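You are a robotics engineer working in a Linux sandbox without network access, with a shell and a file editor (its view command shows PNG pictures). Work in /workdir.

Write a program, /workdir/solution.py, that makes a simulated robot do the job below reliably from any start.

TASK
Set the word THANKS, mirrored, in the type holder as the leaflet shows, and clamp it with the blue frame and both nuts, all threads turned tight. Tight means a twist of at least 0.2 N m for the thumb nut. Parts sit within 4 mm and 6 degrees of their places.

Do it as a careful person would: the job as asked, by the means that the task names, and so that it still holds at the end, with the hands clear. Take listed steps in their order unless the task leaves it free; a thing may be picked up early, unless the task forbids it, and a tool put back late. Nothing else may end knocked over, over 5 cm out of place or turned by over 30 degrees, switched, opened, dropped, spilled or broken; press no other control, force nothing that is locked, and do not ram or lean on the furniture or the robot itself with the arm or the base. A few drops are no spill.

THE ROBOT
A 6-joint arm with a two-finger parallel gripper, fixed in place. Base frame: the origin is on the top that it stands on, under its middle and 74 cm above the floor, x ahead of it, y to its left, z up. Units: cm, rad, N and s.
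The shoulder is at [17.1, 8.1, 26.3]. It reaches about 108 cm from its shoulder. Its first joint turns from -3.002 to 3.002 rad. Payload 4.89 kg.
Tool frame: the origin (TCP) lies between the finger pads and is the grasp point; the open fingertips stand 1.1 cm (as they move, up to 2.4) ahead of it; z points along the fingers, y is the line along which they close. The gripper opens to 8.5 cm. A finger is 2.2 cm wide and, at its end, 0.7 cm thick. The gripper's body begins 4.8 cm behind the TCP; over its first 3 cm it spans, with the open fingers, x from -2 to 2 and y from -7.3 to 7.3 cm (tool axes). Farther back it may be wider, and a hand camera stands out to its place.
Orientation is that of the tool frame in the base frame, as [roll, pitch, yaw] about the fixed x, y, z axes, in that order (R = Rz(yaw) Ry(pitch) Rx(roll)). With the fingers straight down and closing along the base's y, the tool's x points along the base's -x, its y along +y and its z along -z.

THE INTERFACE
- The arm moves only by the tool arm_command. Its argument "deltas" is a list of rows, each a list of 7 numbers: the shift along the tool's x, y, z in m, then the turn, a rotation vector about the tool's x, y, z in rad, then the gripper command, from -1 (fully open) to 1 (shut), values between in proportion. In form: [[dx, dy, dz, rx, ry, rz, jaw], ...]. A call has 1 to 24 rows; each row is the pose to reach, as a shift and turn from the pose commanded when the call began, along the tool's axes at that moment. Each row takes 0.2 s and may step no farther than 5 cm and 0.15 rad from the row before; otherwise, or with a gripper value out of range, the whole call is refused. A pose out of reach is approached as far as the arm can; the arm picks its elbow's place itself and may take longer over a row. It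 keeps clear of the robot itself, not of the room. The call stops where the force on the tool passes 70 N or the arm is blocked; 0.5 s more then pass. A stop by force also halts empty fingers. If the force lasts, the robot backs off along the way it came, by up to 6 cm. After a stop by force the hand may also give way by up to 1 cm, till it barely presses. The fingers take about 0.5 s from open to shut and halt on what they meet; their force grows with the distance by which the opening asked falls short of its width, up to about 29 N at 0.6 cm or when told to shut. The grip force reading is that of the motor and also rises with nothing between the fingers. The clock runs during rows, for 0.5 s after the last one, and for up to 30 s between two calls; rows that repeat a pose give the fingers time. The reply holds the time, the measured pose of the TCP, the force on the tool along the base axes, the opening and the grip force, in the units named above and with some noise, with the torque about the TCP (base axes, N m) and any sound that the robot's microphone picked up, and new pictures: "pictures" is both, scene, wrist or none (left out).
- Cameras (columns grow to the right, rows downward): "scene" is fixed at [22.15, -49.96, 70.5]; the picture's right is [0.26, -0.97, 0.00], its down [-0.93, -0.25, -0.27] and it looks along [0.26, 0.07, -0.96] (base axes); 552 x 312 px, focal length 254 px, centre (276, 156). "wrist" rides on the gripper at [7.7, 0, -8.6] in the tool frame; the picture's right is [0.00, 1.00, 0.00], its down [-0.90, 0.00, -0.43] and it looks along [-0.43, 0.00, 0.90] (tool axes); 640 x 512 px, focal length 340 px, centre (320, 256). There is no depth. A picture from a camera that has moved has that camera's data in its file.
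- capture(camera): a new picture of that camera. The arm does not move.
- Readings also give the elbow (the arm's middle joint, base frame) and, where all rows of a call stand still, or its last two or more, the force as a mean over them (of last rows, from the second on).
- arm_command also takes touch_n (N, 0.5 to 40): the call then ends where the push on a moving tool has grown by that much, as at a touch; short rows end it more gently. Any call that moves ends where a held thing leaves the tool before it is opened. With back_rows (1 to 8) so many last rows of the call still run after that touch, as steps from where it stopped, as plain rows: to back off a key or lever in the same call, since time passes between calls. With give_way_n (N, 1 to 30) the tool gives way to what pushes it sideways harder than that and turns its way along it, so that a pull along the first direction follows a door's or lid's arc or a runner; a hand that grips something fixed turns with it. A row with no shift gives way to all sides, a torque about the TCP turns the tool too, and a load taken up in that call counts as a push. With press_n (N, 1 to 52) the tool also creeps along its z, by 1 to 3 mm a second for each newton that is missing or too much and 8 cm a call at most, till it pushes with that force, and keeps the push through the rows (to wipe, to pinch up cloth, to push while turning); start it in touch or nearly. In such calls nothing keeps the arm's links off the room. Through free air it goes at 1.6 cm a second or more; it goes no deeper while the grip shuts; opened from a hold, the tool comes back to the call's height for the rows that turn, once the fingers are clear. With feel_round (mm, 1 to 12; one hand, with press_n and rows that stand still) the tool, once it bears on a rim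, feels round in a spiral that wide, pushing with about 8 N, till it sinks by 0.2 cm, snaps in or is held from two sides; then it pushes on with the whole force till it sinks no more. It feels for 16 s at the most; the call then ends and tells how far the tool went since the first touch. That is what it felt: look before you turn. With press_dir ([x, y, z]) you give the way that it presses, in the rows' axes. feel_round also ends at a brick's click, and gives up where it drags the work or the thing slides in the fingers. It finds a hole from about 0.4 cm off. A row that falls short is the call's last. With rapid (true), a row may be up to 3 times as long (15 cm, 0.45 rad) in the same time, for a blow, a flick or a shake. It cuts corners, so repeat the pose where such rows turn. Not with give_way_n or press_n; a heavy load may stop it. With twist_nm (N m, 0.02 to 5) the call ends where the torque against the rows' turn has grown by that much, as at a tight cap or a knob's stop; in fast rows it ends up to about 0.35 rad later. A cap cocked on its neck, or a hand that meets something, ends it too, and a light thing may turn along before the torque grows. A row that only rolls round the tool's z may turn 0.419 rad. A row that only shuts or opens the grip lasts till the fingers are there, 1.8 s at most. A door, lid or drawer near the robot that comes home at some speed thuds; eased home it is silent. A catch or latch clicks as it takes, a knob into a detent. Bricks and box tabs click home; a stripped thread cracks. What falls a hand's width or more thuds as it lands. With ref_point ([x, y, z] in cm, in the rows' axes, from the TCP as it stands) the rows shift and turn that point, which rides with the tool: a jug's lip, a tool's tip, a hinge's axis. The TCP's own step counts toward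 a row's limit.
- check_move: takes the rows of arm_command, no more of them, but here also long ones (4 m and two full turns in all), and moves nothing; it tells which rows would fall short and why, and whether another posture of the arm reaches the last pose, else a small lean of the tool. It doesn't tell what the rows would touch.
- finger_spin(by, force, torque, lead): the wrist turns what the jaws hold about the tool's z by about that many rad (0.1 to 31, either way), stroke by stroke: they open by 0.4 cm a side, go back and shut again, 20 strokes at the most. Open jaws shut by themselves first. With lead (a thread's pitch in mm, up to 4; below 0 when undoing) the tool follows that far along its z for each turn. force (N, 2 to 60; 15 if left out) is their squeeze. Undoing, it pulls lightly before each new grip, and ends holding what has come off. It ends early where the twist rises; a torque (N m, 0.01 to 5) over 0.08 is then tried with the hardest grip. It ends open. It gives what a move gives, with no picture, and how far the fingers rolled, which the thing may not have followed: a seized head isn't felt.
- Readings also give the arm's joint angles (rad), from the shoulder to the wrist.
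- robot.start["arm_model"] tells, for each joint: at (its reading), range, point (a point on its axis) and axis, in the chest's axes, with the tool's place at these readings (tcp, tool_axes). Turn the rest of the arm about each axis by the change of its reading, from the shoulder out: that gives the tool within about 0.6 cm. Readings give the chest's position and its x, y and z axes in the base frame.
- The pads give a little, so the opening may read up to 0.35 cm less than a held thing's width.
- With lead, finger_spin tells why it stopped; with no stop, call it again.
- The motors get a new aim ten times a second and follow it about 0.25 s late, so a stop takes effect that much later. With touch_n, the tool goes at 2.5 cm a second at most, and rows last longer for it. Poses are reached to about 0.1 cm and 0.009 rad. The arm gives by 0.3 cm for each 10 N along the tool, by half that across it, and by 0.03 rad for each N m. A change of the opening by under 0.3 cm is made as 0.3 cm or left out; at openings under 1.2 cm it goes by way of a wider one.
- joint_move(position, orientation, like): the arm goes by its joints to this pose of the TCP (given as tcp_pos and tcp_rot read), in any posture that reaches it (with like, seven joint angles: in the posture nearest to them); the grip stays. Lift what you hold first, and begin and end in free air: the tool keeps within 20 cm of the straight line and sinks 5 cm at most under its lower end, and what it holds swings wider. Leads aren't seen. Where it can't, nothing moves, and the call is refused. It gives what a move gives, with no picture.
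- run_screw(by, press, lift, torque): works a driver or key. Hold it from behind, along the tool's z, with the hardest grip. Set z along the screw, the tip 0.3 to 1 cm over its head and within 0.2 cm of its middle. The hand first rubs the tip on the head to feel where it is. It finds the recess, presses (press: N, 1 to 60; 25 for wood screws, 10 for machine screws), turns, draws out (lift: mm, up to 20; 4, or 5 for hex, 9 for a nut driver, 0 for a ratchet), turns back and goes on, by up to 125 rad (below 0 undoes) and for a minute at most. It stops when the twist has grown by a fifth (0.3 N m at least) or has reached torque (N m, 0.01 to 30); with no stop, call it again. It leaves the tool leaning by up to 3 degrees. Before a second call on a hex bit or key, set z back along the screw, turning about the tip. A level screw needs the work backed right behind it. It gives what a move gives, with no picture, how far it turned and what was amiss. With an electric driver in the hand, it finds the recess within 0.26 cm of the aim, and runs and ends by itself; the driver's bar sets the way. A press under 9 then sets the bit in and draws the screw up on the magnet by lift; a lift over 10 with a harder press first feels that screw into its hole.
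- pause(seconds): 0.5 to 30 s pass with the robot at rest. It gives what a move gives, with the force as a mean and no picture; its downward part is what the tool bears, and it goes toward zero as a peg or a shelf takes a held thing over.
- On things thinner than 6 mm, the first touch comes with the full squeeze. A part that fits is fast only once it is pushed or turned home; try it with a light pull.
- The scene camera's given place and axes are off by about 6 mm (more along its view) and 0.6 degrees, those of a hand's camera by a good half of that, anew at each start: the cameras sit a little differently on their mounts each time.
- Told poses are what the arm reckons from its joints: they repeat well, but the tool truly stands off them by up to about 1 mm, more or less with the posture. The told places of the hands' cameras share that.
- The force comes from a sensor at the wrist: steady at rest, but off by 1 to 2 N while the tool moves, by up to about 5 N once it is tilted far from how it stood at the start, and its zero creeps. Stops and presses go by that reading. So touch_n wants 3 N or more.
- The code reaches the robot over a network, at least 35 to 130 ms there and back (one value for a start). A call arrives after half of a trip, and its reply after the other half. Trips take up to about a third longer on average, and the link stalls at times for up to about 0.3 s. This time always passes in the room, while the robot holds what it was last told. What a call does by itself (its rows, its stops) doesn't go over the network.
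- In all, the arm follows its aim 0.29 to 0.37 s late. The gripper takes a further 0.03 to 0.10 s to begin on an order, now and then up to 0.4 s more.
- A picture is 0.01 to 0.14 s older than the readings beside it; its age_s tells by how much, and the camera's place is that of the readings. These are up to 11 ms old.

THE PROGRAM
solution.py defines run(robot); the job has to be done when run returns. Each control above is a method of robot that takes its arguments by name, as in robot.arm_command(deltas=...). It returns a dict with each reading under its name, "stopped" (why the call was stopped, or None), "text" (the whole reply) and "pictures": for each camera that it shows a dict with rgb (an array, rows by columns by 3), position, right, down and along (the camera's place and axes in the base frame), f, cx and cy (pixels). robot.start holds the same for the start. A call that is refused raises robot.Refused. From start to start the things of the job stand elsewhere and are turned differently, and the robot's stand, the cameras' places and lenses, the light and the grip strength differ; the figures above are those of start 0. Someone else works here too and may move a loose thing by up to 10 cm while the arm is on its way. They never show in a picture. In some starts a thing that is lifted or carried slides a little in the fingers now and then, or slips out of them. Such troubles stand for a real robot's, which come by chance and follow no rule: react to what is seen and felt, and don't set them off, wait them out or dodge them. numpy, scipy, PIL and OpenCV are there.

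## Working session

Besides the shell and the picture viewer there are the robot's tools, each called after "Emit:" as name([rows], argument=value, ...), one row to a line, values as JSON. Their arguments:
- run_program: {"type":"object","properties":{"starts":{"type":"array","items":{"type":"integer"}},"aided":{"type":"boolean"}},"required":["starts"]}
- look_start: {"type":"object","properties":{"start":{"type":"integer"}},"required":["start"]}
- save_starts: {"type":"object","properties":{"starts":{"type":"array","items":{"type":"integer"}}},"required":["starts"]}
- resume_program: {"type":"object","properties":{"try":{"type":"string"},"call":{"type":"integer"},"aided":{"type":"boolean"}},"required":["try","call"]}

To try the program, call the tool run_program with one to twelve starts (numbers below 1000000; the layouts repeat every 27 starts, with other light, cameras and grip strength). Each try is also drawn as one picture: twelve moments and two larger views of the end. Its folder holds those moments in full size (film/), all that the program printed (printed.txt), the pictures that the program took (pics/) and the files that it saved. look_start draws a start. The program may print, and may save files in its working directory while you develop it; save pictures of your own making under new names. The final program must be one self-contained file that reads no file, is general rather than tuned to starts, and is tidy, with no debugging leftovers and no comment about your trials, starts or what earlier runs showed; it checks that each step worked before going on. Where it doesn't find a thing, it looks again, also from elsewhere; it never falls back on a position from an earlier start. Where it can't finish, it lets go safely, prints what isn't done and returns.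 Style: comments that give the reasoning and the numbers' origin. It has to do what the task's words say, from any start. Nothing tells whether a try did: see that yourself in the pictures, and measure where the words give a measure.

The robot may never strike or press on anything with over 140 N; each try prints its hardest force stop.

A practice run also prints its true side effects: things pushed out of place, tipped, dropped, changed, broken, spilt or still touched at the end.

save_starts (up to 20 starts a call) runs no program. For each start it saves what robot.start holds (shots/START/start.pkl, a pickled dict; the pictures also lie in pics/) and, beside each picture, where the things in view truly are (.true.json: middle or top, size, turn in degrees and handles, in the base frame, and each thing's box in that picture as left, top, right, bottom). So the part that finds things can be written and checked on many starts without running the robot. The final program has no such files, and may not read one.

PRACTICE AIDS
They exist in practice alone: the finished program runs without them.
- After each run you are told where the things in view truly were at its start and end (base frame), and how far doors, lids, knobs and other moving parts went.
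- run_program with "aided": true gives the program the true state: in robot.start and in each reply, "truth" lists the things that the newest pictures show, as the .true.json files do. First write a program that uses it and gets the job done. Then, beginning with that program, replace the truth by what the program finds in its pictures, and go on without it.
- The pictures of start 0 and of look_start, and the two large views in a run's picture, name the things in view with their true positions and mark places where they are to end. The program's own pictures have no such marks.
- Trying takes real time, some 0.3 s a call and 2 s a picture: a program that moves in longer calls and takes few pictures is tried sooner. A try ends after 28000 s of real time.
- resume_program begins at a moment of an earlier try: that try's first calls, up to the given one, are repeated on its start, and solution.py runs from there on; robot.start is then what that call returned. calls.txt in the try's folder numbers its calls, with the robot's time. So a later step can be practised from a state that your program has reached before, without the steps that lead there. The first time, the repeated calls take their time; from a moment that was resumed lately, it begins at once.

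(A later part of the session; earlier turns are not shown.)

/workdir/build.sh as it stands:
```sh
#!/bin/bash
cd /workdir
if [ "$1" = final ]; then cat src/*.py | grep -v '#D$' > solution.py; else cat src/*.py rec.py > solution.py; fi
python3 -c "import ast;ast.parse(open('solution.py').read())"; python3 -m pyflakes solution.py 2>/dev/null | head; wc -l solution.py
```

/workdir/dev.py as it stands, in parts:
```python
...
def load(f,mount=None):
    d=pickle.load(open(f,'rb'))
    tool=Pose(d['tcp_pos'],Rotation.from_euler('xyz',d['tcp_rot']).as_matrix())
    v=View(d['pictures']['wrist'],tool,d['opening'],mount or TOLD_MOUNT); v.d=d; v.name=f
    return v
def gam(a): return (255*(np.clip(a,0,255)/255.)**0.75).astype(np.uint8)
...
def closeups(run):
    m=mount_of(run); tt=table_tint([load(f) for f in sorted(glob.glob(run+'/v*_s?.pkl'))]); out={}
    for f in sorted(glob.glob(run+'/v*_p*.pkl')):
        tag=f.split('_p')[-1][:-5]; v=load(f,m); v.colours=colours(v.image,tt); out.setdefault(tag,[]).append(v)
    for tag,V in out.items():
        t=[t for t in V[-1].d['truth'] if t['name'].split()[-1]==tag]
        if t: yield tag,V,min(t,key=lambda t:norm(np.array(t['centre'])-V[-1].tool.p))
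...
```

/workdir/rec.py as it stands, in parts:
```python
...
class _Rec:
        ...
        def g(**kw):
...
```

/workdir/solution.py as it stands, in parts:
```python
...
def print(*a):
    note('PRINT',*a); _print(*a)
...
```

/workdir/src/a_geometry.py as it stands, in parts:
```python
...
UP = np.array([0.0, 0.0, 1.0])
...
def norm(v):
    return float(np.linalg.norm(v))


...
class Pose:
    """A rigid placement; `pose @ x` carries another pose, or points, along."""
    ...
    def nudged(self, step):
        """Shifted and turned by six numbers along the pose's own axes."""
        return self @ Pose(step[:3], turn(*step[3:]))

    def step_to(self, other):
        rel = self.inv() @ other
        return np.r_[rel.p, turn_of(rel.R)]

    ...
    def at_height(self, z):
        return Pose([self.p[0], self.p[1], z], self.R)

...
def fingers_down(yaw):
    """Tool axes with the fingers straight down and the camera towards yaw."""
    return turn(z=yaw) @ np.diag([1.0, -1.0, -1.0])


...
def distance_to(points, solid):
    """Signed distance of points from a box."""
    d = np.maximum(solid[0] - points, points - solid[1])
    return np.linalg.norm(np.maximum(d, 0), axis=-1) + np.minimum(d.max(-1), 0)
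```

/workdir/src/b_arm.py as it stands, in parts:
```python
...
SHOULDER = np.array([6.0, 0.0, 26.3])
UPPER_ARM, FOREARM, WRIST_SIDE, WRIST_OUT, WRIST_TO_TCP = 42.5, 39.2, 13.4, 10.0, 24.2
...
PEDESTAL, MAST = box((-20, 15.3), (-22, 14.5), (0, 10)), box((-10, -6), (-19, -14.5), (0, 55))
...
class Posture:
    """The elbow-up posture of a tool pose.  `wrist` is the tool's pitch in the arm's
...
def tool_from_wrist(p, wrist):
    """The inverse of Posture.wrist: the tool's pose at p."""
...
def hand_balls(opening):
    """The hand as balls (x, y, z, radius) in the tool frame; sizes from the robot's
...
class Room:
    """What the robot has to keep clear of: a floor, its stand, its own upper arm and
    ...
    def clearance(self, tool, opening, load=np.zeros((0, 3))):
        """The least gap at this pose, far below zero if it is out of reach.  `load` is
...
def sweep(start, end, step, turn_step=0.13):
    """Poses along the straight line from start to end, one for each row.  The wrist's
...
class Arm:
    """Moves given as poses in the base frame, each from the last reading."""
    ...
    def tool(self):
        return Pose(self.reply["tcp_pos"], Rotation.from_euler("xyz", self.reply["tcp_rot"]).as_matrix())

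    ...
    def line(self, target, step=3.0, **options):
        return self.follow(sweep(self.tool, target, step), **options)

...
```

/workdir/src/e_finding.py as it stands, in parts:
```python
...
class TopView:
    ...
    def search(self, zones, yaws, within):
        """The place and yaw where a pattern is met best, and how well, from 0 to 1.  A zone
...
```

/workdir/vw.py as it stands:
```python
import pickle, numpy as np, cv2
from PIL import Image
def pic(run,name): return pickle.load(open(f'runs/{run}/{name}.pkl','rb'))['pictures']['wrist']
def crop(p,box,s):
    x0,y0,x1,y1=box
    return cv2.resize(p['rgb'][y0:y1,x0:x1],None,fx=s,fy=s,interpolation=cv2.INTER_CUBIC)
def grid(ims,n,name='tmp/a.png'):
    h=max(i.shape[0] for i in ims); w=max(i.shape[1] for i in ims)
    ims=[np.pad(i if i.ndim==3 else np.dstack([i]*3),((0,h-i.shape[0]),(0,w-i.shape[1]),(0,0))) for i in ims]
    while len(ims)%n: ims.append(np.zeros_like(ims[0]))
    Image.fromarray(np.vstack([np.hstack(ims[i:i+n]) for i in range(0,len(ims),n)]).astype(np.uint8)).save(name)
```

View /workdir/tmp/a4.png

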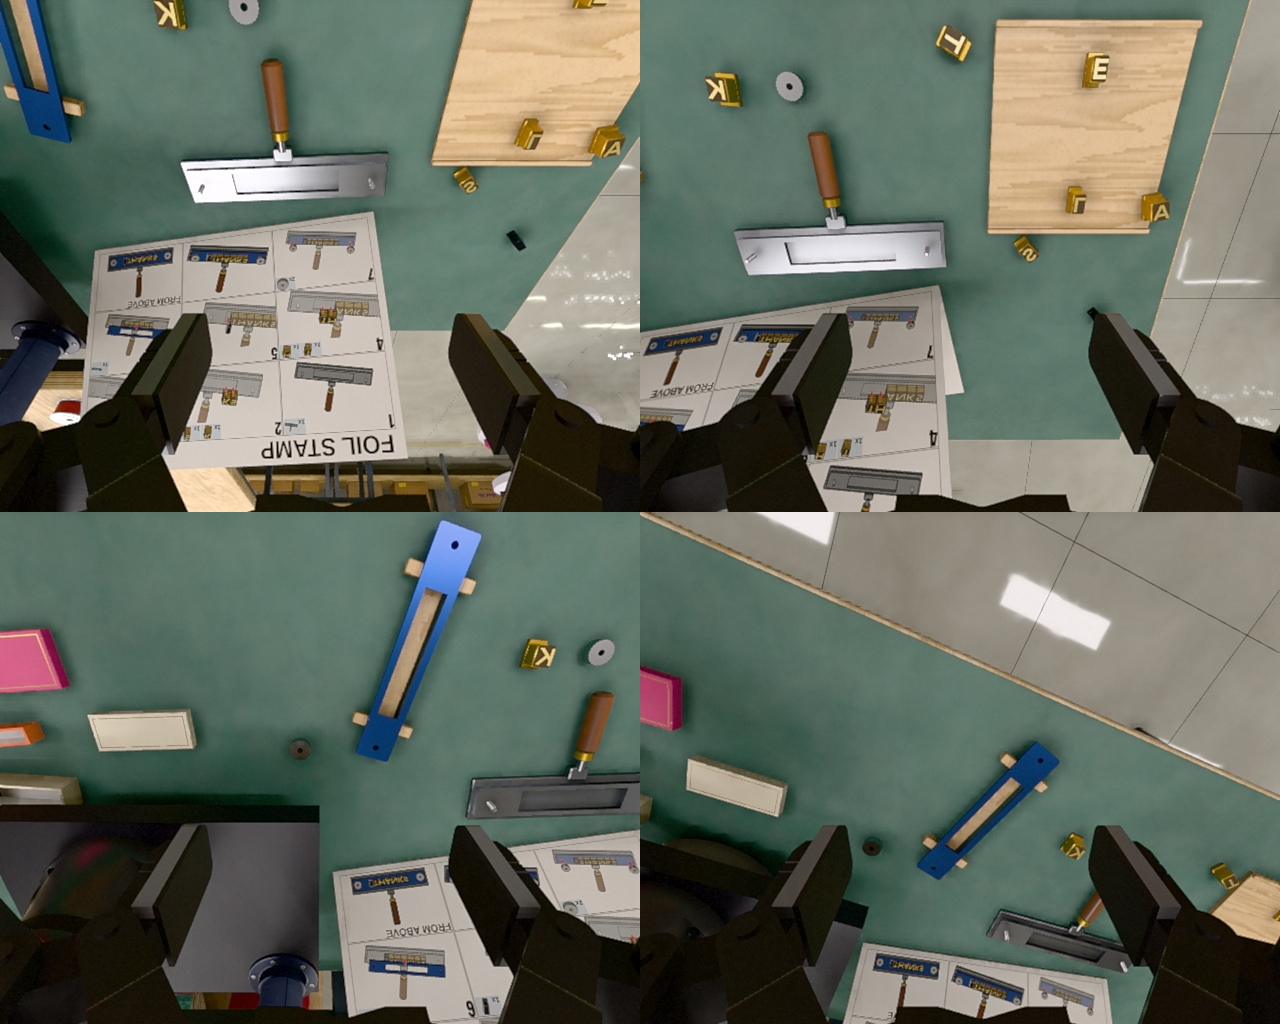

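```bash
cd /workdir && cat > tmp/a5.py <<'E'
exec(open('dev.py').read())
ims=[]
for run in sorted(glob.glob('runs/019*'))+sorted(glob.glob('runs/016_start[01]')):
    fs=sorted(glob.glob(run+'/v*.pkl'))[:7]
    vs=[load(f) for f in fs]
    v=min(vs,key=lambda v:norm(v.tool.p-[27,-22,30]))
    w=min(vs,key=lambda v:norm(v.tool.p-[44,-22,30]))
    ims.append(cv2.putText(cv2.resize(gam(v.image),(400,320)),run[-7:],(5,20),0,0.6,(255,0,0),2))
for run in sorted(glob.glob('runs/008*')):
    vs=[load(f) for f in sorted(glob.glob(run+'/v*_s?.pkl'))]
    if not vs: continue
    v=min(vs,key=lambda v:norm(v.tool.p-[27,-22,30]))
    ims.append(cv2.putText(cv2.resize(gam(v.image),(400,320)),run[-7:],(5,20),0,0.6,(255,0,0),2))
ims=ims[:20]
W=5
while len(ims)%W: ims.append(ims[0]*0)
Image.fromarray(np.vstack([np.hstack(ims[i:i+W]) for i in range(0,len(ims),W)])).save('tmp/a5.png')
E
python3 tmp/a5.py
cat > exp_body.py <<'E'

def run(robot):
    import pickle
    arm=Arm(robot)
    arm.line(arm.tool.at_height(36))
    arm.line(Pose([45,-15,30],fingers_down(0)))
    lot=np.random.default_rng(1); out=[]
    room=Room([])
    n=0
    while n<500:
        p=lot.uniform([0,-40,2],[38,25,36]); w=lot.uniform([-0.5,-0.5,-3],[0.5,0.5,3])*[lot.random(),lot.random(),1]
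        if norm(p[:2]-SHOULDER[:2])<14: continue
        t=tool_from_wrist(p,w); c=room.clearance(t,8.5)
        if c<-4 or c>9: continue
        n+=1
        poses=sweep(arm.tool,t,4.5,0.3)[-24:]
        rows=[[*map(float,arm.tool.step_to(q)*[0.01,0.01,0.01,1,1,1]),-1.0] for q in poses]
        r=robot.check_move(deltas=rows)
        if n<6: print(r)
        out.append(([(q.p,q.R) for q in poses],r['text']))
    pickle.dump(out,open('body.pk','wb'))
E
cat src/a_geometry.py src/b_arm.py exp_body.py > solution.py
```

```text
(no output)
```

View /workdir/tmp/a5.png

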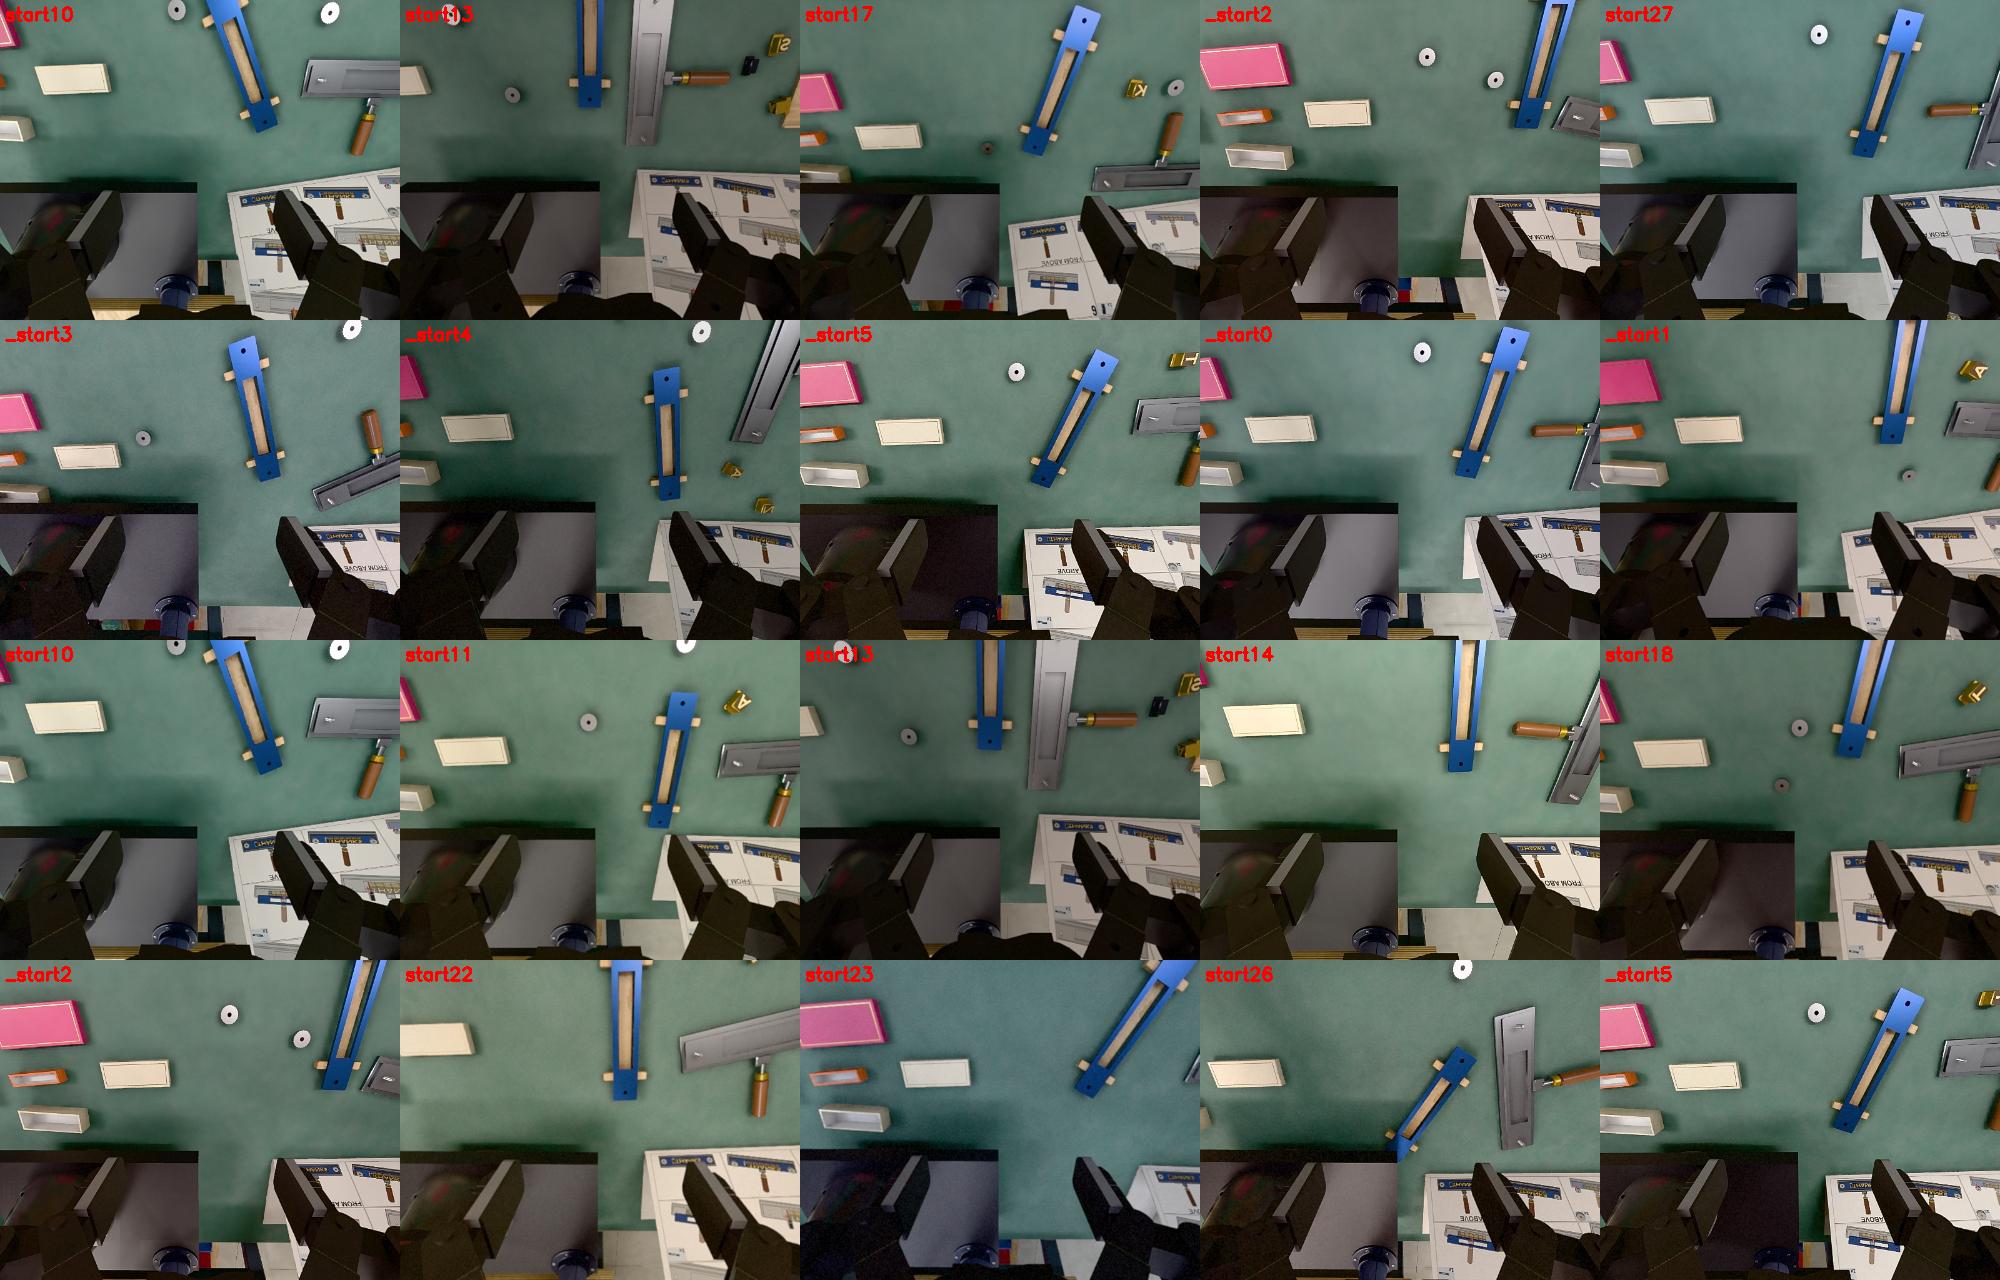

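Emit:
run_program(starts=[0])

```text
start 0: the program ran to its end; ended at 79 s after 503 calls; force stops 0; side effects: none; picture: runs/020_start0/film.png
truly, at the start (base frame, cm): type holder middle [26.6, -53.4, 1.6], turned 2.0 degrees; brass letter s middle [36.6, -87.8, 2.1], turned 123.0 degrees; brass letter k middle [45.0, -65.2, 1.3], turned 54.0 degrees; brass letter n middle [30.7, -72.2, 2.1], turned -7.0 degrees; brass letter a middle [46.2, -89.1, 1.3], turned 59.0 degrees; brass letter h middle [22.5, -67.4, 1.3], turned -72.0 degrees; brass letter t middle [25.1, -76.3, 2.1], turned 27.0 degrees; steel spacer middle [15.1, -66.8, 1.1], turned -110.0 degrees; clamp frame middle [29.3, -36.4, 1.5], turned 170.0 degrees; thumb nut middle [38.1, -25.2, 0.7], turned -1.0 degrees; thumb nut middle [47.0, -45.9, 0.7], turned 129.0 degrees; frame rest middle [29.3, -36.4, 0.6], turned 170.0 degrees
truly, at the end (base frame, cm): type holder middle [26.6, -53.4, 1.6], turned 2.0 degrees; brass letter s middle [36.6, -87.8, 2.1], turned 123.0 degrees; brass letter k middle [45.0, -65.2, 1.3], turned 54.0 degrees; brass letter n middle [30.7, -72.2, 2.1], turned -7.0 degrees; brass letter a middle [46.2, -89.1, 1.3], turned 59.0 degrees; brass letter h middle [22.5, -67.4, 1.3], turned -72.0 degrees; brass letter t middle [25.1, -76.3, 2.1], turned 27.0 degrees; steel spacer middle [15.1, -66.8, 1.1], turned -110.0 degrees; clamp frame middle [29.3, -36.4, 1.5], turned 170.0 degrees; thumb nut middle [38.1, -25.2, 0.7], turned -1.0 degrees; thumb nut middle [47.0, -45.9, 0.7], turned 129.0 degrees; nesting box lid middle [26.5, -1.0, 0.7], turned 92.0 degrees; frame rest middle [29.3, -36.4, 0.6], turned 170.0 degrees; nesting box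 lid middle [34.0, 13.5, 0.7], turned 94.0 degrees
{'stopped': None, 'text': "would fall short: row 15 (row 15: the arm would meet the robot's body; short by 2.4 cm and 4.939 rad; another posture of the arm reaches the last pose)", 'would fall short': "row 15 (row 15: the arm would meet the robot's body; short by 2.4 cm and 4.939 rad; another posture of the arm reaches the last pose)", 'pictures': {}}
{'stopped': None, 'text': 'every row is in reach', 'every row is in reach': '', 'pictures': {}}
{'stopped': None, 'text': 'every row is in reach', 'every row is in reach': '', 'pictures': {}}
{'stopped': None, 'text': 'every row is in reach', 'every row is in reach': '', 'pictures': {}}
{'stopped': None, 'text': 'would fall short: row 13, 14 (row 13: joint 6 at its end (1 is at the shoulder); short by 1.6 cm and 3.107 rad; another posture of the arm reaches the last pose)', 'would fall short': 'row 13, 14 (row 13: joint 6 at its end (1 is at the shoulder); short by 1.6 cm and 3.107 rad; another posture of the arm reaches the last pose)', 'pictures': {}}
```

```bash
cd /workdir && ./build.sh && cat > tmp/b1.py <<'E'
exec(open('dev.py').read())
import re,collections
D=pickle.load(open('runs/020_start0/body.pk','rb'))
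print(collections.Counter(re.sub(r'[\d.]+','N',t.split(':',2)[-1].split(';')[0]) for _,t in D))
bad=[];good=[]
for poses,t in D:
    P=[Pose(*q) for q in poses]
    m=re.search(r'\(row (\d+): ([^;]*); short by ([\d.]+) cm and ([\d.]+) rad',t)
    k=len(P) if not m else int(m[1])-1
    good+=P[:k]
    if m and 'body' in m[2]: bad.append((P[k],P[k-1],float(m[3]),float(m[4])))
room=Room([])
def parts(tool):
    po=Posture(tool); hand=hand_balls(8.5)
    middle=po.centre-WRIST_OUT*po.link; first=middle-WRIST_SIDE*po.side
    return po,middle,first
print(len(good),len(bad))
for q,p,s,r in bad:
    c=room.clearance(q,8.5)
    if c>0:
        po,mid,first=parts(q)
        print(np.round(q.p,1),np.round(po.wrist,2),'bend %.2f'%po.bend,'c %.1f'%c,'short',s,r,'centre',np.round(po.centre),'first',np.round(first),'elbow',np.round(po.elbow),'cam',np.round(q@[8.3,0,-10.2]))
cs=np.array([room.clearance(q,8.5) for q in good]); print(np.percentile(cs,[0,1,5,20]))
E
python3 tmp/b1.py
```

```text
1901 solution.py
Counter({'every row is in reach': 234, ' joint N at its end (N is at the shoulder)': 152, " the arm would meet the robot's body": 114})
4860 114
[22.5 17.5  9.6] [ 0.33 -0.07 -0.12] bend 2.67 c 4.5 short 2.4 4.939 centre [30. 17. 32.] first [23.  2. 36.] elbow [ 2. -1. 69.] cam [18. 15. 22.]
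[17.4 14.  28.4] [-0.04  0.05  0.11] bend 2.50 c 3.3 short 2.1 5.253 centre [16. 15. 53.] first [ 8.  0. 52.] elbow [-30.  -5.  48.] cam [ 9. 14. 38.]
[17.1 22.2 34.4] [0.28 0.   2.07] bend 2.16 c 1.7 short 0.4 0.017 centre [23. 26. 58.] first [21.  9. 60.] elbow [-12. -11.  63.] cam [19. 32. 43.]
[22.6  6.  27.5] [ 0.15 -0.08  2.57] bend 2.48 c 0.9 short 2.2 0.017 centre [24.  2. 51.] first [ 8. -2. 53.] elbow [-22.  24.  48.] cam [31.  3. 37.]
[  1.6 -33.   19.6] [-0.21 -0.18  1.45] bend 2.66 c 0.0 short 1.1 0.017 centre [  1. -26.  43.] first [ -3. -10.  41.] elbow [17. 13. 65.] cam [  9. -34.  31.]
[ 13.1 -18.   22.6] [ 0.28 -0.12  0.1 ] bend 2.57 c 0.8 short 0.6 0.017 centre [  7. -22.  46.] first [ 2. -6. 48.] elbow [24. 25. 55.] cam [ 16. -14.  35.]
[25.9  3.5 26.4] [-0.02 -0.07  0.78] bend 2.55 c 2.3 short 0.5 0.035 centre [24.  3. 51.] first [ 8. -2. 50.] elbow [-22.  23.  48.] cam [24. 11. 37.]
[ 12.7 -19.6  19.3] [ 0.13  0.02 -2.06] bend 2.64 c 3.9 short 2.0 4.625 centre [ 12. -23.  43.] first [ 3. -9. 45.] elbow [15. 26. 59.] cam [  4. -22.  29.]
[19.5  6.7 30.3] [-0.23  0.22 -0.28] bend 2.53 c 4.2 short 1.5 4.276 centre [15. 13. 53.] first [ 4.  0. 51.] elbow [-34.   4.  41.] cam [ 9.  8. 39.]
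[23.1  5.3 22.5] [-0.    0.02  2.63] bend 2.64 c 2.1 short 0.5 0.0 centre [23.  6. 47.] first [ 8. -1. 47.] elbow [-26.  18.  47.] cam [31.  5. 33.]
[ 12.3 -18.4  22. ] [-0.06  0.15 -0.09] bend 2.66 c 0.6 short 0.5 0.017 centre [ 16. -18.  46.] first [ 5. -5. 45.] elbow [12. 32. 53.] cam [ 15. -10.  32.]
[16.7 10.3 34.1] [ 0.02  0.18 -0.08] bend 2.34 c 5.3 short 1.5 4.363 centre [17. 15. 58.] first [ 8.  0. 58.] elbow [-30.  -4.  49.] cam [ 9. 11. 44.]
[17.9 12.3 16.9] [0.02 0.27 1.36] bend 2.77 c 1.1 short 0.8 0.07 centre [16. 18. 40.] first [12.  2. 40.] elbow [-21. -11.  57.] cam [12. 21. 25.]
[21.2  7.8 25.7] [-0.07  0.09  2.59] bend 2.58 c 2.4 short 0.4 0.017 centre [20. 10. 50.] first [ 7. -0. 49.] elbow [-31.   9.  46.] cam [29. 11. 36.]
[ 22.3 -12.   19.6] [ 0.2   0.02 -1.43] bend 2.61 c 3.0 short 1.2 3.613 centre [ 24. -17.  43.] first [  9. -10.  45.] elbow [-0. 25. 60.] cam [ 15. -15.  30.]
[  9.5 -19.3  26.4] [ 0.03  0.02 -1.57] bend 2.52 c 2.3 short 1.3 0.07 centre [ 10. -20.  51.] first [ 3. -5. 51.] elbow [23. 29. 52.] cam [  2. -15.  37.]
[26.3 13.1 24.3] [-0.   -0.22  1.67] bend 2.60 c 3.0 short 0.4 0.017 centre [25.  8. 48.] first [11. -2. 48.] elbow [-26.  10.  52.] cam [29. 18. 36.]
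[21.5 12.1 19.9] [0.04 0.13 0.34] bend 2.67 c 0.5 short 0.8 0.087 centre [22. 15. 44.] first [14.  1. 44.] elbow [-23.  -3.  57.] cam [14. 15. 30.]
[14.8 16.  29.5] [-0.04  0.12  0.36] bend 2.47 c 0.4 short 2.1 4.835 centre [13. 18. 54.] first [10.  2. 53.] elbow [-25. -16.  50.] cam [ 6. 16. 39.]
[13.8 20.3 19.4] [0.28 0.08 1.78] bend 2.53 c 2.6 short 2.2 0.157 centre [18. 26. 43.] first [18. 10. 45.] elbow [ -9. -11.  65.] cam [12. 30. 28.]
[ 15.  -11.4  28.8] [-0.22  0.24  2.59] bend 2.56 c 2.0 short 1.1 0.07 centre [20. -6. 52.] first [ 6.  2. 50.] elbow [ 1. 40. 40.] cam [ 22. -16.  39.]
[14.1 17.4 31.3] [-0.01 -0.    0.12] bend 2.41 c 2.6 short 2.1 5.149 centre [14. 17. 56.] first [ 9.  1. 55.] elbow [-27. -12.  50.] cam [ 6. 15. 41.]
[ 18.7 -14.   30.4] [ 0.01 -0.16  2.9 ] bend 2.44 c 1.5 short 0.5 0.052 centre [ 15. -13.  54.] first [ 7.  2. 54.] elbow [22. 36. 43.] cam [ 16. -22.  41.]
[30.3  1.5 11.3] [ 0.22  0.09 -0.47] bend 2.65 c 5.1 short 1.2 3.281 centre [36.  1. 35.] first [22. -7. 37.] elbow [ 0.  3. 68.] cam [25.  1. 23.]
[22.6  2.8 20.2] [0.13 0.21 0.62] bend 2.65 c 0.4 short 0.8 0.07 centre [27.  6. 44.] first [13. -3. 45.] elbow [-22.  10.  57.] cam [20. 11. 30.]
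[  4.6 -31.7  32.6] [0.32 0.14 1.  ] bend 2.04 c 1.1 short 3.8 0.07 centre [  5. -40.  55.] first [ -4. -26.  59.] elbow [10.  9. 68.] cam [ 13. -33.  43.]
[23.3 11.1 32.6] [ 0.26 -0.23 -0.11] bend 2.34 c 1.5 short 1.9 0.157 centre [25.  3. 55.] first [ 9. -2. 58.] elbow [-22.  20.  51.] cam [17. 12. 44.]
[24.7  2.7 31.2] [-0.04 -0.07  1.73] bend 2.43 c 1.0 short 1.4 0.017 centre [23.  2. 55.] first [ 6. -0. 55.] elbow [-21.  26.  46.] cam [31.  7. 42.]
[ 10.1 -16.6  25.6] [-0.01  0.01 -0.29] bend 2.57 c 0.7 short 2.2 0.017 centre [ 10. -17.  50.] first [ 6. -1. 50.] elbow [29. 31. 45.] cam [13. -9. 36.]
[  4.9 -22.1  17.5] [ 0.   -0.01  0.35] bend 2.73 c 0.7 short 2.3 0.017 centre [  5. -22.  42.] first [ 1. -6. 42.] elbow [24. 21. 58.] cam [ 12. -18.  28.]
[21.3  5.3 33.1] [ 0.05  0.03 -0.76] bend 2.35 c 1.9 short 1.7 4.573 centre [23.  5. 57.] first [ 7. -1. 58.] elbow [-25.  20.  48.] cam [14.  4. 44.]
[ 10.1 -25.4  23. ] [-0.11 -0.27 -0.58] bend 2.68 c 0.1 short 3.5 0.14 centre [  7. -19.  46.] first [ 4. -3. 45.] elbow [29. 26. 50.] cam [ 10. -15.  31.]
[27.8 -2.8 27.9] [-0.02 -0.22  1.67] bend 2.52 c 1.3 short 0.9 0.017 centre [23. -5. 52.] first [ 6. -1. 51.] elbow [-9. 35. 46.] cam [33. -1. 40.]
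[27.4 10.5 11.2] [ 0.22 -0.07 -0.5 ] bend 2.72 c 2.7 short 1.9 4.852 centre [32.  8. 35.] first [19. -3. 37.] elbow [-5.  2. 67.] cam [21.  7. 22.]
[ 17.6 -17.8  21.8] [-0.11 -0.03  1.6 ] bend 2.69 c 1.1 short 1.8 0.052 centre [ 17. -15.  46.] first [ 6. -3. 45.] elbow [12. 35. 49.] cam [ 26. -18.  32.]
[27.5 18.5 21.7] [-0.36 -0.1   0.41] bend 2.77 c 0.7 short 0.5 0.035 centre [19. 15. 44.] first [12.  1. 41.] elbow [-24.  -4.  56.] cam [16. 19. 29.]
[  1.7 -21.9  24.1] [ 0.22 -0.03  2.23] bend 2.48 c 0.2 short 0.4 0.017 centre [ -3. -25.  48.] first [-4. -8. 50.] elbow [25. 16. 61.] cam [  0. -31.  33.]
[24.4 -4.9 31.5] [ 0.19 -0.09  1.6 ] bend 2.36 c 1.3 short 0.6 0.017 centre [ 24. -10.  55.] first [ 8. -5. 57.] elbow [-6. 31. 53.] cam [32. -5. 42.]
[17.9 11.1 29.1] [ 0.15 -0.01 -0.12] bend 2.44 c 2.1 short 0.9 0.105 centre [21. 10. 53.] first [ 8. -1. 54.] elbow [-29.   9.  49.] cam [11. 12. 40.]
[21.4  8.9 29. ] [-0.1   0.06  1.27] bend 2.50 c 1.7 short 2.4 0.175 centre [19. 11. 53.] first [ 7. -0. 52.] elbow [-31.   8.  46.] cam [20. 18. 38.]
[27.2 14.   5.2] [ 0.23 -0.06 -0.32] bend 2.73 c 2.1 short 2.6 5.236 centre [33. 12. 29.] first [22. -1. 31.] elbow [11. -0. 68.] cam [22. 11. 17.]
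[15.5 14.9 30.5] [0.04 0.05 0.01] bend 2.42 c 5.1 short 2.1 5.306 centre [16. 16. 55.] first [ 9.  1. 55.] elbow [-28.  -8.  50.] cam [ 8. 14. 41.]
[20.7 12.9 22.8] [ 0.05 -0.02  2.24] bend 2.61 c 2.3 short 3.5 0.175 centre [22. 12. 47.] first [11. -0. 47.] elbow [-28.   2.  52.] cam [27. 19. 33.]
[34.4  2.5  3.9] [-0.01 -0.02  2.35] bend 2.79 c 0.0 short 0.4 0.0 centre [34.  2. 28.] first [19. -6. 28.] elbow [17. -5. 67.] cam [42.  5. 14.]
[ 15.8 -16.5  29.7] [-0.02 -0.03  1.25] bend 2.46 c 1.7 short 1.2 0.035 centre [ 15. -16.  54.] first [ 5. -2. 54.] elbow [16. 35. 48.] cam [ 24. -16.  40.]
[24.2  6.1 21. ] [0.16 0.02 2.22] bend 2.61 c 2.7 short 0.6 0.017 centre [28.  5. 45.] first [13. -3. 47.] elbow [-21.  12.  57.] cam [33. 10. 30.]
[21.8  9.7 25.9] [0.01 0.06 1.98] bend 2.54 c 1.9 short 3.1 0.175 centre [22. 11. 50.] first [10. -1. 50.] elbow [-28.   5.  51.] cam [26. 17. 36.]
[21.9  3.4 30.5] [-0.05  0.05  2.33] bend 2.45 c 0.7 short 2.0 0.017 centre [22.  5. 55.] first [ 6.  0. 54.] elbow [-25.  23.  45.] cam [30.  6. 41.]
[20.7 17.6 15.5] [-0.02  0.4   1.11] bend 2.74 c 1.7 short 2.3 0.175 centre [14. 25. 38.] first [15.  8. 38.] elbow [-5. -9. 66.] cam [11. 23. 22.]
[ 21.3 -24.4   3.4] [-0.05  0.04  0.09] bend 2.78 c 0.1 short 0.5 0.017 centre [ 22. -23.  28.] first [  8. -15.  27.] elbow [  8. -14.  66.] cam [ 21. -16.  13.]
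[20.4 11.  22.1] [ 0.17  0.05 -0.31] bend 2.58 c 1.5 short 2.3 5.568 centre [25. 12. 46.] first [14. -1. 48.] elbow [-24.   2.  56.] cam [14. 10. 34.]
[  7.  -35.    9.5] [ 0.13  0.09 -1.88] bend 2.46 c 0.4 short 3.1 5.061 centre [  8. -39.  33.] first [ -2. -25.  35.] elbow [ 4. -6. 68.] cam [ -1. -37.  20.]
[24.5 19.1 32.3] [-0.03  0.31  1.18] bend 2.33 c 0.4 short 1.6 0.122 centre [20. 25. 55.] first [19.  8. 55.] elbow [-14. -13.  62.] cam [16. 26. 40.]
[20.7  9.  28.7] [ 0.2   0.05 -0.36] bend 2.42 c 3.3 short 1.6 5.236 centre [26.  9. 52.] first [13. -2. 54.] elbow [-25.   8.  54.] cam [15.  8. 40.]
[  6.8 -20.   35.1] [ 0.35  0.   -0.73] bend 2.19 c 2.5 short 2.2 0.087 centre [  2. -26.  58.] first [ -3. -11.  61.] elbow [22. 20. 60.] cam [  4. -15.  47.]
[18.3  7.5 32.3] [0.07 0.16 2.14] bend 2.38 c 1.6 short 1.8 0.105 centre [21. 11. 56.] first [ 8. -0. 57.] elbow [-29.   6.  49.] cam [25. 15. 41.]
[ 12.5 -35.9  35.2] [ 0.25 -0.16  2.34] bend 1.99 c 3.4 short 1.4 0.035 centre [  7. -40.  58.] first [ -3. -27.  61.] elbow [ 9. 10. 68.] cam [ 14. -45.  44.]
[19.3 23.7 29.8] [ 0.04 -0.03  2.83] bend 2.35 c 0.9 short 0.5 0.017 centre [20. 24. 54.] first [18.  7. 54.] elbow [-15. -12.  61.] cam [25. 30. 40.]
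[22.1  4.9 30.7] [-0.04  0.02  0.92] bend 2.44 c 0.9 short 2.4 0.157 centre [21.  6. 55.] first [ 6.  0. 54.] elbow [-26.  21.  45.] cam [21. 14. 41.]
[ 18.6 -19.4  11.3] [ 0.22  0.06 -1.73] bend 2.68 c 1.8 short 1.5 3.718 centre [ 20. -25.  35.] first [  7. -15.  37.] elbow [ 6.  9. 68.] cam [ 11. -23.  21.]
[27.4  4.  21.5] [ 0.25 -0.08 -0.76] bend 2.55 c 4.6 short 1.4 4.538 centre [31. -1. 45.] first [16. -7. 47.] elbow [-15.  14.  60.] cam [21.  1. 32.]
[21.6  5.2 30.5] [-0.08 -0.02  0.22] bend 2.45 c 1.5 short 1.4 0.105 centre [20.  6. 55.] first [ 4.  2. 54.] elbow [-25.  25.  41.] cam [16. 12. 40.]
[21.2  6.6 22.6] [-0.02  0.06  2.59] bend 2.65 c 0.9 short 2.7 0.052 centre [21.  8. 47.] first [ 7. -0. 47.] elbow [-29.  14.  45.] cam [29.  9. 33.]
[-1.85034515  0.44694055  2.91264807  7.05820156]
```

```bash
cd /workdir && cat > tmp/b2.py <<'E'
exec(open('dev.py').read())
import re,collections
D=pickle.load(open('runs/020_start0/body.pk','rb'))
bad=[];good=[]
for poses,t in D:
    P=[Pose(*q) for q in poses]
    m=re.search(r'\(row (\d+): ([^;]*); short by ([\d.]+) cm and ([\d.]+) rad',t)
    k=len(P) if not m else int(m[1])-1
    good+=P[:k]
    if m and 'body' in m[2] and float(m[4])<1:
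        q,p=P[k],P[k-1]; s=min(float(m[3])/norm(q.p-p.p),1)
        bad.append(q.nudged(q.step_to(p)*s))
def seg(P,a,b):
    t=np.clip((P-a)@(b-a)/((b-a)@(b-a)),0,1); return np.linalg.norm(P-a-t[:,None]*(b-a),axis=1)
cam=np.array([22.15,-49.96,70.5])
def feats(tool):
    po=Posture(tool); hand=hand_balls(8.5)
    middle=po.centre-WRIST_OUT*po.link; first=middle-WRIST_SIDE*po.side
    wrist=[po.centre+d*tool.R[:,2] for d in (4,0,-3)]+[middle+d*po.link for d in (5,0,-2)]
    fore=[first+d*po.side for d in (9,4.5,-2)]+[first+t*(po.elbow-first) for t in np.linspace(0,1,9)]
    H=tool@hand[:,:3]; W=np.array(wrist); F=np.array(fore)
    s=SHOULDER+WRIST_SIDE*po.side; e=po.elbow+WRIST_SIDE*po.side
    U=np.array([s+t*(e-s) for t in np.linspace(0,1,9)])
    f={}
    f['hand-up']=(seg(H,s,e)-hand[:,3]).min(); f['wr-up']=seg(W,s,e).min()-5.2
    f['hand-sh']=(seg(H,SHOULDER,s)-hand[:,3]).min()
    f['hand-base']=(seg(H,SHOULDER-UP*16,SHOULDER+UP*2)-hand[:,3]).min()
    f['hand-ped']=(distance_to(H,PEDESTAL)-hand[:,3]).min()
    a=np.array([-8,-16.7,10]); b=np.array([-8,-16.7,72])
    f['h-mast']=(seg(H,a,b)-hand[:,3]).min(); f['w-mast']=seg(np.vstack([W,F[:3]]),a,b).min(); f['f-mast']=seg(F[3:],a,b).min(); f['u-mast']=seg(U,a,b).min()
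    c=cam+UP*3
    f['w-boom']=seg(np.vstack([W,F[:3]]),b,c).min(); f['f-boom']=seg(F[3:],b,c).min(); f['u-boom']=seg(U,b,c).min()
    return f
G=[feats(g) for g in good]; keys=list(G[0])
G=np.array([list(g.values()) for g in G])
print(keys)
for pc in (0,0.1,0.5,2): print('good',pc,np.round(np.percentile(G,pc,axis=0),1))
for b in bad:
    f=feats(b); print(np.round(b.p),np.round(list(f.values()),1))
E
python3 tmp/b2.py
```

```text
['hand-up', 'wr-up', 'hand-sh', 'hand-base', 'hand-ped', 'h-mast', 'w-mast', 'f-mast', 'u-mast', 'w-boom', 'f-boom', 'u-boom']
good 0 [ 6.9  6.4  6.9  9.7 -0.3  2.4  5.8  6.8 20.8 11.3  9.4 18.4]
good 0.1 [ 7.6  7.3  7.6 11.7  1.5  5.8  6.7  8.  21.9 12.5 11.3 21.8]
good 0.5 [ 8.9  8.   8.5 12.5  3.5 10.5  8.   9.  23.8 14.6 13.6 24.6]
good 2 [10.5 10.5 10.3 14.4  7.  15.7 10.2 11.  27.2 18.2 16.7 29.3]
[ 12. -19.  13.] [14.8  7.1 13.9 14.6  2.2 19.3 13.8 15.7 32.5 37.6 31.  42.1]
[17. 22. 34.] [17.9 25.9 17.9 22.5 24.1 42.5 38.6  7.5 20.9 40.3 11.7 22.7]
[ 19. -33.  24.] [22.4 18.1 22.4 29.3 16.  21.2  5.8  7.8 29.3 24.2 23.9 41. ]
[  4. -34.  12.] [27.4 15.9 27.3 28.1  7.3 12.8  7.9  8.9 28.1 34.6 18.5 26.5]
[24.  5. 28.] [ 8.9 18.2  8.9 16.  17.4 32.9 20.2 21.8 35.2 27.8 29.1 51.5]
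[ 11. -32.  10.] [24.4 14.9 24.4 26.3  4.5 13.7  7.4  8.9 28.3 36.2 18.9 26.8]
[  3. -33.  20.] [19.  10.9 19.  24.2  9.8 11.   9.1  9.  25.8 26.4 30.2 41.3]
[ 14. -18.  23.] [ 7.5 15.3  7.6 13.2 11.  13.6 14.1 14.3 26.8 24.8 27.4 50.4]
[26.  3. 26.] [ 9.1 15.8  8.9 13.1 16.2 32.1 20.1 21.8 35.2 29.6 30.8 52.1]
[  8. -28.  26.] [21.4 22.4 21.6 23.2 16.1 13.7  6.4  8.3 29.6 20.5 19.7 40.8]
[ 19. -27.   6.] [20.7  7.8 20.7 22.2 -0.3 20.7  8.2 10.  26.3 41.4 16.8 23.9]
[18. 16. 23.] [13.1 15.6 13.1 17.4 11.5 38.7 32.7  8.2 21.7 40.8 14.8 24.9]
[  8. -37.  31.] [28.6 23.6 28.6 31.  22.2 20.4  6.5  8.4 29.6 14.4 17.7 41.4]
[  6. -29.  14.] [16.9  9.8 16.2 17.6  5.5  9.5  7.5  8.3 27.8 31.4 28.4 37.3]
[23.  5. 23.] [ 9.  12.8  9.  15.  13.4 33.2 20.5 21.5 34.9 32.5 33.  51.1]
[  7. -36.  17.] [25.3 12.7 25.3 28.4 11.2 18.2  5.9  7.8 29.2 29.3 24.8 34.6]
[ 12. -35.  18.] [24.3 16.7 24.3 29.1 11.  20.4  6.2  8.2 29.5 27.4 23.4 36. ]
[ 15. -22.  11.] [13.8 11.9 13.5 16.3  0.1 18.2 11.5 13.5 31.9 36.6 24.  34.7]
[ 13. -18.  22.] [ 7.1 11.8  6.8 11.  10.4 14.4 16.  17.2 30.8 29.6 31.6 53.2]
[18. 12. 17.] [ 9.9  7.8  8.5 10.8  6.1 32.5 26.3 11.4 24.6 40.9 21.8 31.2]
[  8. -33.   4.] [28.3 14.6 28.3 26.5  4.5 17.   7.7  8.7 23.  42.2 11.5 18.1]
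[  8. -36.  23.] [25.8 18.6 25.8 28.8 15.2 13.9  6.   8.  29.5 22.4 23.  39. ]
[22.  7. 26.] [ 9.  14.7  9.  15.3 14.6 34.1 20.8 19.7 33.1 30.9 30.8 49. ]
[ 11. -19.  26.] [ 9.1 16.6  9.1 14.2 15.3  9.2 15.9 16.3 28.  22.1 26.6 52.1]
[  8. -29.   7.] [20.7  7.3 20.7 23.4  1.7 14.7  6.9  8.  25.7 38.4 19.  23.6]
[  6. -38.  35.] [22.4 19.  22.4 25.7 26.9 15.2  8.   8.7 27.5 14.3 21.6 47. ]
[27. 13. 24.] [ 9.6 14.   9.6 18.3 14.6 38.  22.6 20.3 33.7 33.  30.2 46. ]
[22. 12. 20.] [ 7.3 11.5  7.3 14.1 10.4 35.1 26.6 15.7 29.1 38.2 24.6 35.8]
[  6. -28.  13.] [14.6  9.  14.2 16.6  5.3 11.   7.8  8.4 27.3 32.4 28.4 36.1]
[15. 19. 20.] [11.9 15.3 11.9 16.8  9.8 37.8 35.1  7.4 20.8 43.8 11.4 22.5]
[ 16. -12.  29.] [ 9.3 15.2  9.3 14.6 16.6 19.5 21.2 22.7 33.3 30.7 31.7 56.4]
[  4. -18.  25.] [ 9.7 18.1 10.1 13.6 12.6  3.5  6.9 11.7 21.9 22.6 24.2 44.3]
[ 11. -35.  19.] [23.  18.6 23.  28.1 11.9 18.7  7.4  8.7 29.8 26.7 21.9 34.9]
[28. -3. 19.] [ 7.  10.5  7.  13.9 11.6 31.3 20.9 21.9 35.2 35.2 32.8 47.6]
[ 19. -14.  30.] [ 9.  19.2  9.  14.4 18.5 19.1 22.1 22.7 29.3 24.9 28.7 53.8]
[23.  2. 20.] [ 7.7 12.4  7.7 11.7 10.9 30.6 23.9 20.7 34.1 35.7 29.5 43.2]
[  8. -30.  32.] [24.7 27.2 24.4 25.6 23.  16.5  9.1  8.9 29.9 14.1 13.4 39.2]
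[25. 10. 32.] [ 8.7 22.1  8.7 15.7 21.2 33.6 20.8 21.8 35.2 25.2 26.4 49.8]
[26.  2. 31.] [ 8.6 19.4  8.6 16.8 20.9 32.7 19.7 21.7 35.2 26.1 27.6 53.4]
[ 12. -17.  26.] [ 7.2 15.4  7.3 11.9 14.7 13.2 19.9 20.3 27.9 24.8 30.  53. ]
[  7. -22.  18.] [ 7.5  9.6  7.5 14.8  7.  10.3 14.7 14.8 26.4 28.2 33.1 49.2]
[ 13. -24.  24.] [ 6.8 12.   6.8 13.9 11.4 13.9 17.3 17.5 27.1 25.3 31.4 52. ]
[29. -3. 28.] [ 9.2 16.6  9.2 18.2 19.9 31.  19.  20.9 34.5 28.  29.3 54.9]
[25.  4. 22.] [ 7.6 13.   7.6 11.8 11.7 31.4 20.9 21.8 35.1 32.8 32.5 49.8]
[ 16. -32.  27.] [22.9 24.3 23.4 25.5 17.5 18.7  8.6  8.8 29.8 19.9 17.8 38. ]
[  8. -26.  31.] [20.  25.8 19.9 21.2 20.2 10.2  6.9  8.6 29.6 15.  15.1 41.5]
[ 19. -18.  22.] [ 8.9 11.4  8.9 15.8 11.2 22.3 17.1 18.5 31.7 31.3 32.5 54.2]
[28. 18. 22.] [10.9  7.4 10.9 19.2 14.  40.1 25.  15.3 28.6 40.  25.8 36.1]
[  2. -22.  24.] [12.8 17.6 12.8 20.2 12.   4.9  8.9  9.5 23.6 21.7 24.  44.3]
[25. -5. 31.] [ 8.5 21.5  8.5 16.6 21.9 29.2 17.7 19.6 34.2 23.1 24.6 52.8]
[19. 10. 29.] [ 8.9 19.4  8.2 11.6 18.  31.7 21.2 20.1 33.4 27.5 27.6 48. ]
[23.  7. 29.] [ 8.9 17.2  8.8 13.  17.8 33.3 20.8 20.2 33.7 28.7 29.2 49.2]
[23. 10. 23.] [ 9.3 14.1  9.3 17.  13.1 36.7 23.2 19.4 32.8 33.3 29.5 44.5]
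[35.  2.  4.] [21.1  6.6 21.1 23.7 15.  41.6 28.  27.  34.9 51.  26.5 38.6]
[31. -7. 19.] [14.4  7.6 14.4 18.6 14.4 32.7 19.1 21.1 34.9 36.4 35.7 50.4]
[ 17. -16.  30.] [ 9.  18.5  9.  14.4 18.5 20.  17.8 18.8 30.5 24.3 26.2 54.2]
[20. 16. 31.] [17.2 19.8 16.  16.1 20.7 36.1 30.4  8.  21.5 35.1 17.7 27.9]
[24.  2. 30.] [ 8.8 19.3  8.2 12.4 19.2 29.4 19.7 21.7 35.1 26.2 27.8 53.2]
[ 10. -21.  19.] [ 7.4  9.3  7.4 13.6  7.1 12.5 15.8 17.5 26.1 28.4 34.  51. ]
[25.  6. 21.] [ 9.5 13.7  9.5 17.1 12.3 36.4 23.6 21.1 34.5 34.3 29.6 44.2]
[24.  8. 26.] [ 9.5 16.1  9.5 16.3 15.7 36.2 22.9 19.9 33.3 31.3 28.9 45.6]
[23.  2. 30.] [ 9.  18.8  9.  16.9 20.1 32.5 20.  21.9 35.2 26.8 28.3 52.7]
[22. 16. 16.] [16.3  8.6 15.1 15.5  6.3 37.3 32.9  7.3 20.  46.9 10.  21.1]
[ 12. -34.   9.] [25.  12.4 25.  25.7  6.1 14.1  6.3  8.3 27.7 36.4 18.9 26.1]
[ 22. -24.   4.] [18.6  6.7 18.6 19.2  0.1 23.4 14.  16.  29.5 45.8 15.  25.6]
[ 11. -22.  11.] [17.2  7.6 17.1 20.1 -0.1 14.4 10.2 11.8 30.2 36.6 28.3 37.7]
[  5. -27.  15.] [17.9 10.4 17.8 20.3  3.6  6.9  7.3  8.3 28.  31.  28.5 38.2]
[ 14. -31.  34.] [22.6 23.  22.6 25.  23.2 12.9  6.7  8.1 28.7 13.3 16.8 46.7]
[  7. -30.  16.] [19.8 13.2 18.8 19.8  6.7 10.9  5.9  7.8 29.1 30.2 25.7 36.5]
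[25. 18. 32.] [22.2 21.5 20.9 21.  22.1 40.8 35.5  8.1 21.4 39.3 13.8 24.1]
[ 13. -34.   9.] [24.8 10.9 24.8 27.3  5.5 15.   6.   8.  26.4 37.4 17.9 24.3]
[26.  3. 22.] [ 7.6 13.7  7.6 13.8 12.3 31.8 21.9 21.7 35.2 33.  31.1 47.3]
[17. 17. 25.] [14.2 17.4 14.2 19.2 14.6 39.8 31.7  8.8 21.9 38.4 16.7 26.5]
[  9. -20.  35.] [14.4 25.3 14.4 18.8 22.6  9.3  8.6  8.9 26.8 12.2 14.2 47.5]
[ 19. -19.  23.] [ 7.7 12.   7.7 15.6 10.7 19.8 16.8 17.9 30.6 29.2 31.7 53.7]
[ 10. -34.  15.] [24.  15.1 24.  27.1  8.1 14.9  6.2  8.2 29.5 30.6 22.8 32.9]
[  7. -37.  15.] [26.2 13.1 26.2 28.1 10.  17.5  5.8  7.8 29.4 31.4 22.2 30.6]
[20.  6. 32.] [ 8.5 20.9  8.2 13.4 20.8 33.6 21.6 19.9 33.2 26.5 26.2 46.9]
[ 14. -35.  35.] [29.5 28.6 29.5 34.5 26.8 23.6 10.3  9.1 29.9 11.9 11.  38.1]
[20. 23. 30.] [21.2 20.9 21.2 25.  20.3 44.3 34.7  8.1 21.5 38.9 14.4 24.6]
[  5. -21.  30.] [12.9 21.4 12.9 16.2 17.6  2.6  9.1  9.1 26.2 16.5 19.1 47.2]
[24.  3. 31.] [ 8.8 19.   8.6 12.9 19.8 31.3 20.  21.7 35.2 26.6 28.2 52.2]
[ 28. -14.  19.] [ 7.4  9.3  7.4 16.  10.8 27.4 16.6 18.5 33.5 34.  34.6 51.5]
[25. -7. 28.] [ 9.5 16.   9.5 17.  18.4 29.5 19.  20.9 34.5 28.4 29.8 55. ]
[17. 17. 25.] [11.4 13.2 10.9 13.8 12.9 34.9 27.   7.3 20.3 36.6 21.6 30.3]
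[ 14. -25.  22.] [ 7.3 11.   7.3 17.2  9.6 14.4 15.8 17.2 26.4 26.3 32.2 51.3]
[13. 21. 28.] [14.1 18.3 14.1 19.3 16.9 38.4 28.3  7.7 21.  34.2 19.6 29.6]
[ 16. -27.  26.] [16.4 19.5 16.4 21.3 14.8 17.6  6.7  8.2 28.7 20.8 22.2 45.7]
[  9. -35.  11.] [22.5 15.7 22.5 24.8  9.8 18.6  7.8  8.9 28.2 34.5 18.7 26.7]
[ 11. -31.  11.] [23.1 10.8 23.1 26.5  8.2 17.3  5.9  7.7 29.1 35.2 22.2 29.3]
[23.  4. 26.] [ 8.7 14.3  8.7 14.5 16.3 31.7 19.7 21.7 35.2 30.5 31.9 54.6]
[23.  4. 30.] [ 8.8 18.7  8.  11.7 19.2 29.4 19.8 21.8 35.2 26.9 28.4 54.9]
[23.  5. 23.] [ 8.9 13.1  8.9 15.  13.4 33.6 20.7 21.3 34.6 32.3 32.5 50.4]
[ 12. -25.  12.] [16.6  9.3 15.  15.6 -0.2 16.3 11.8 13.7 31.9 37.9 24.9 35.2]
```

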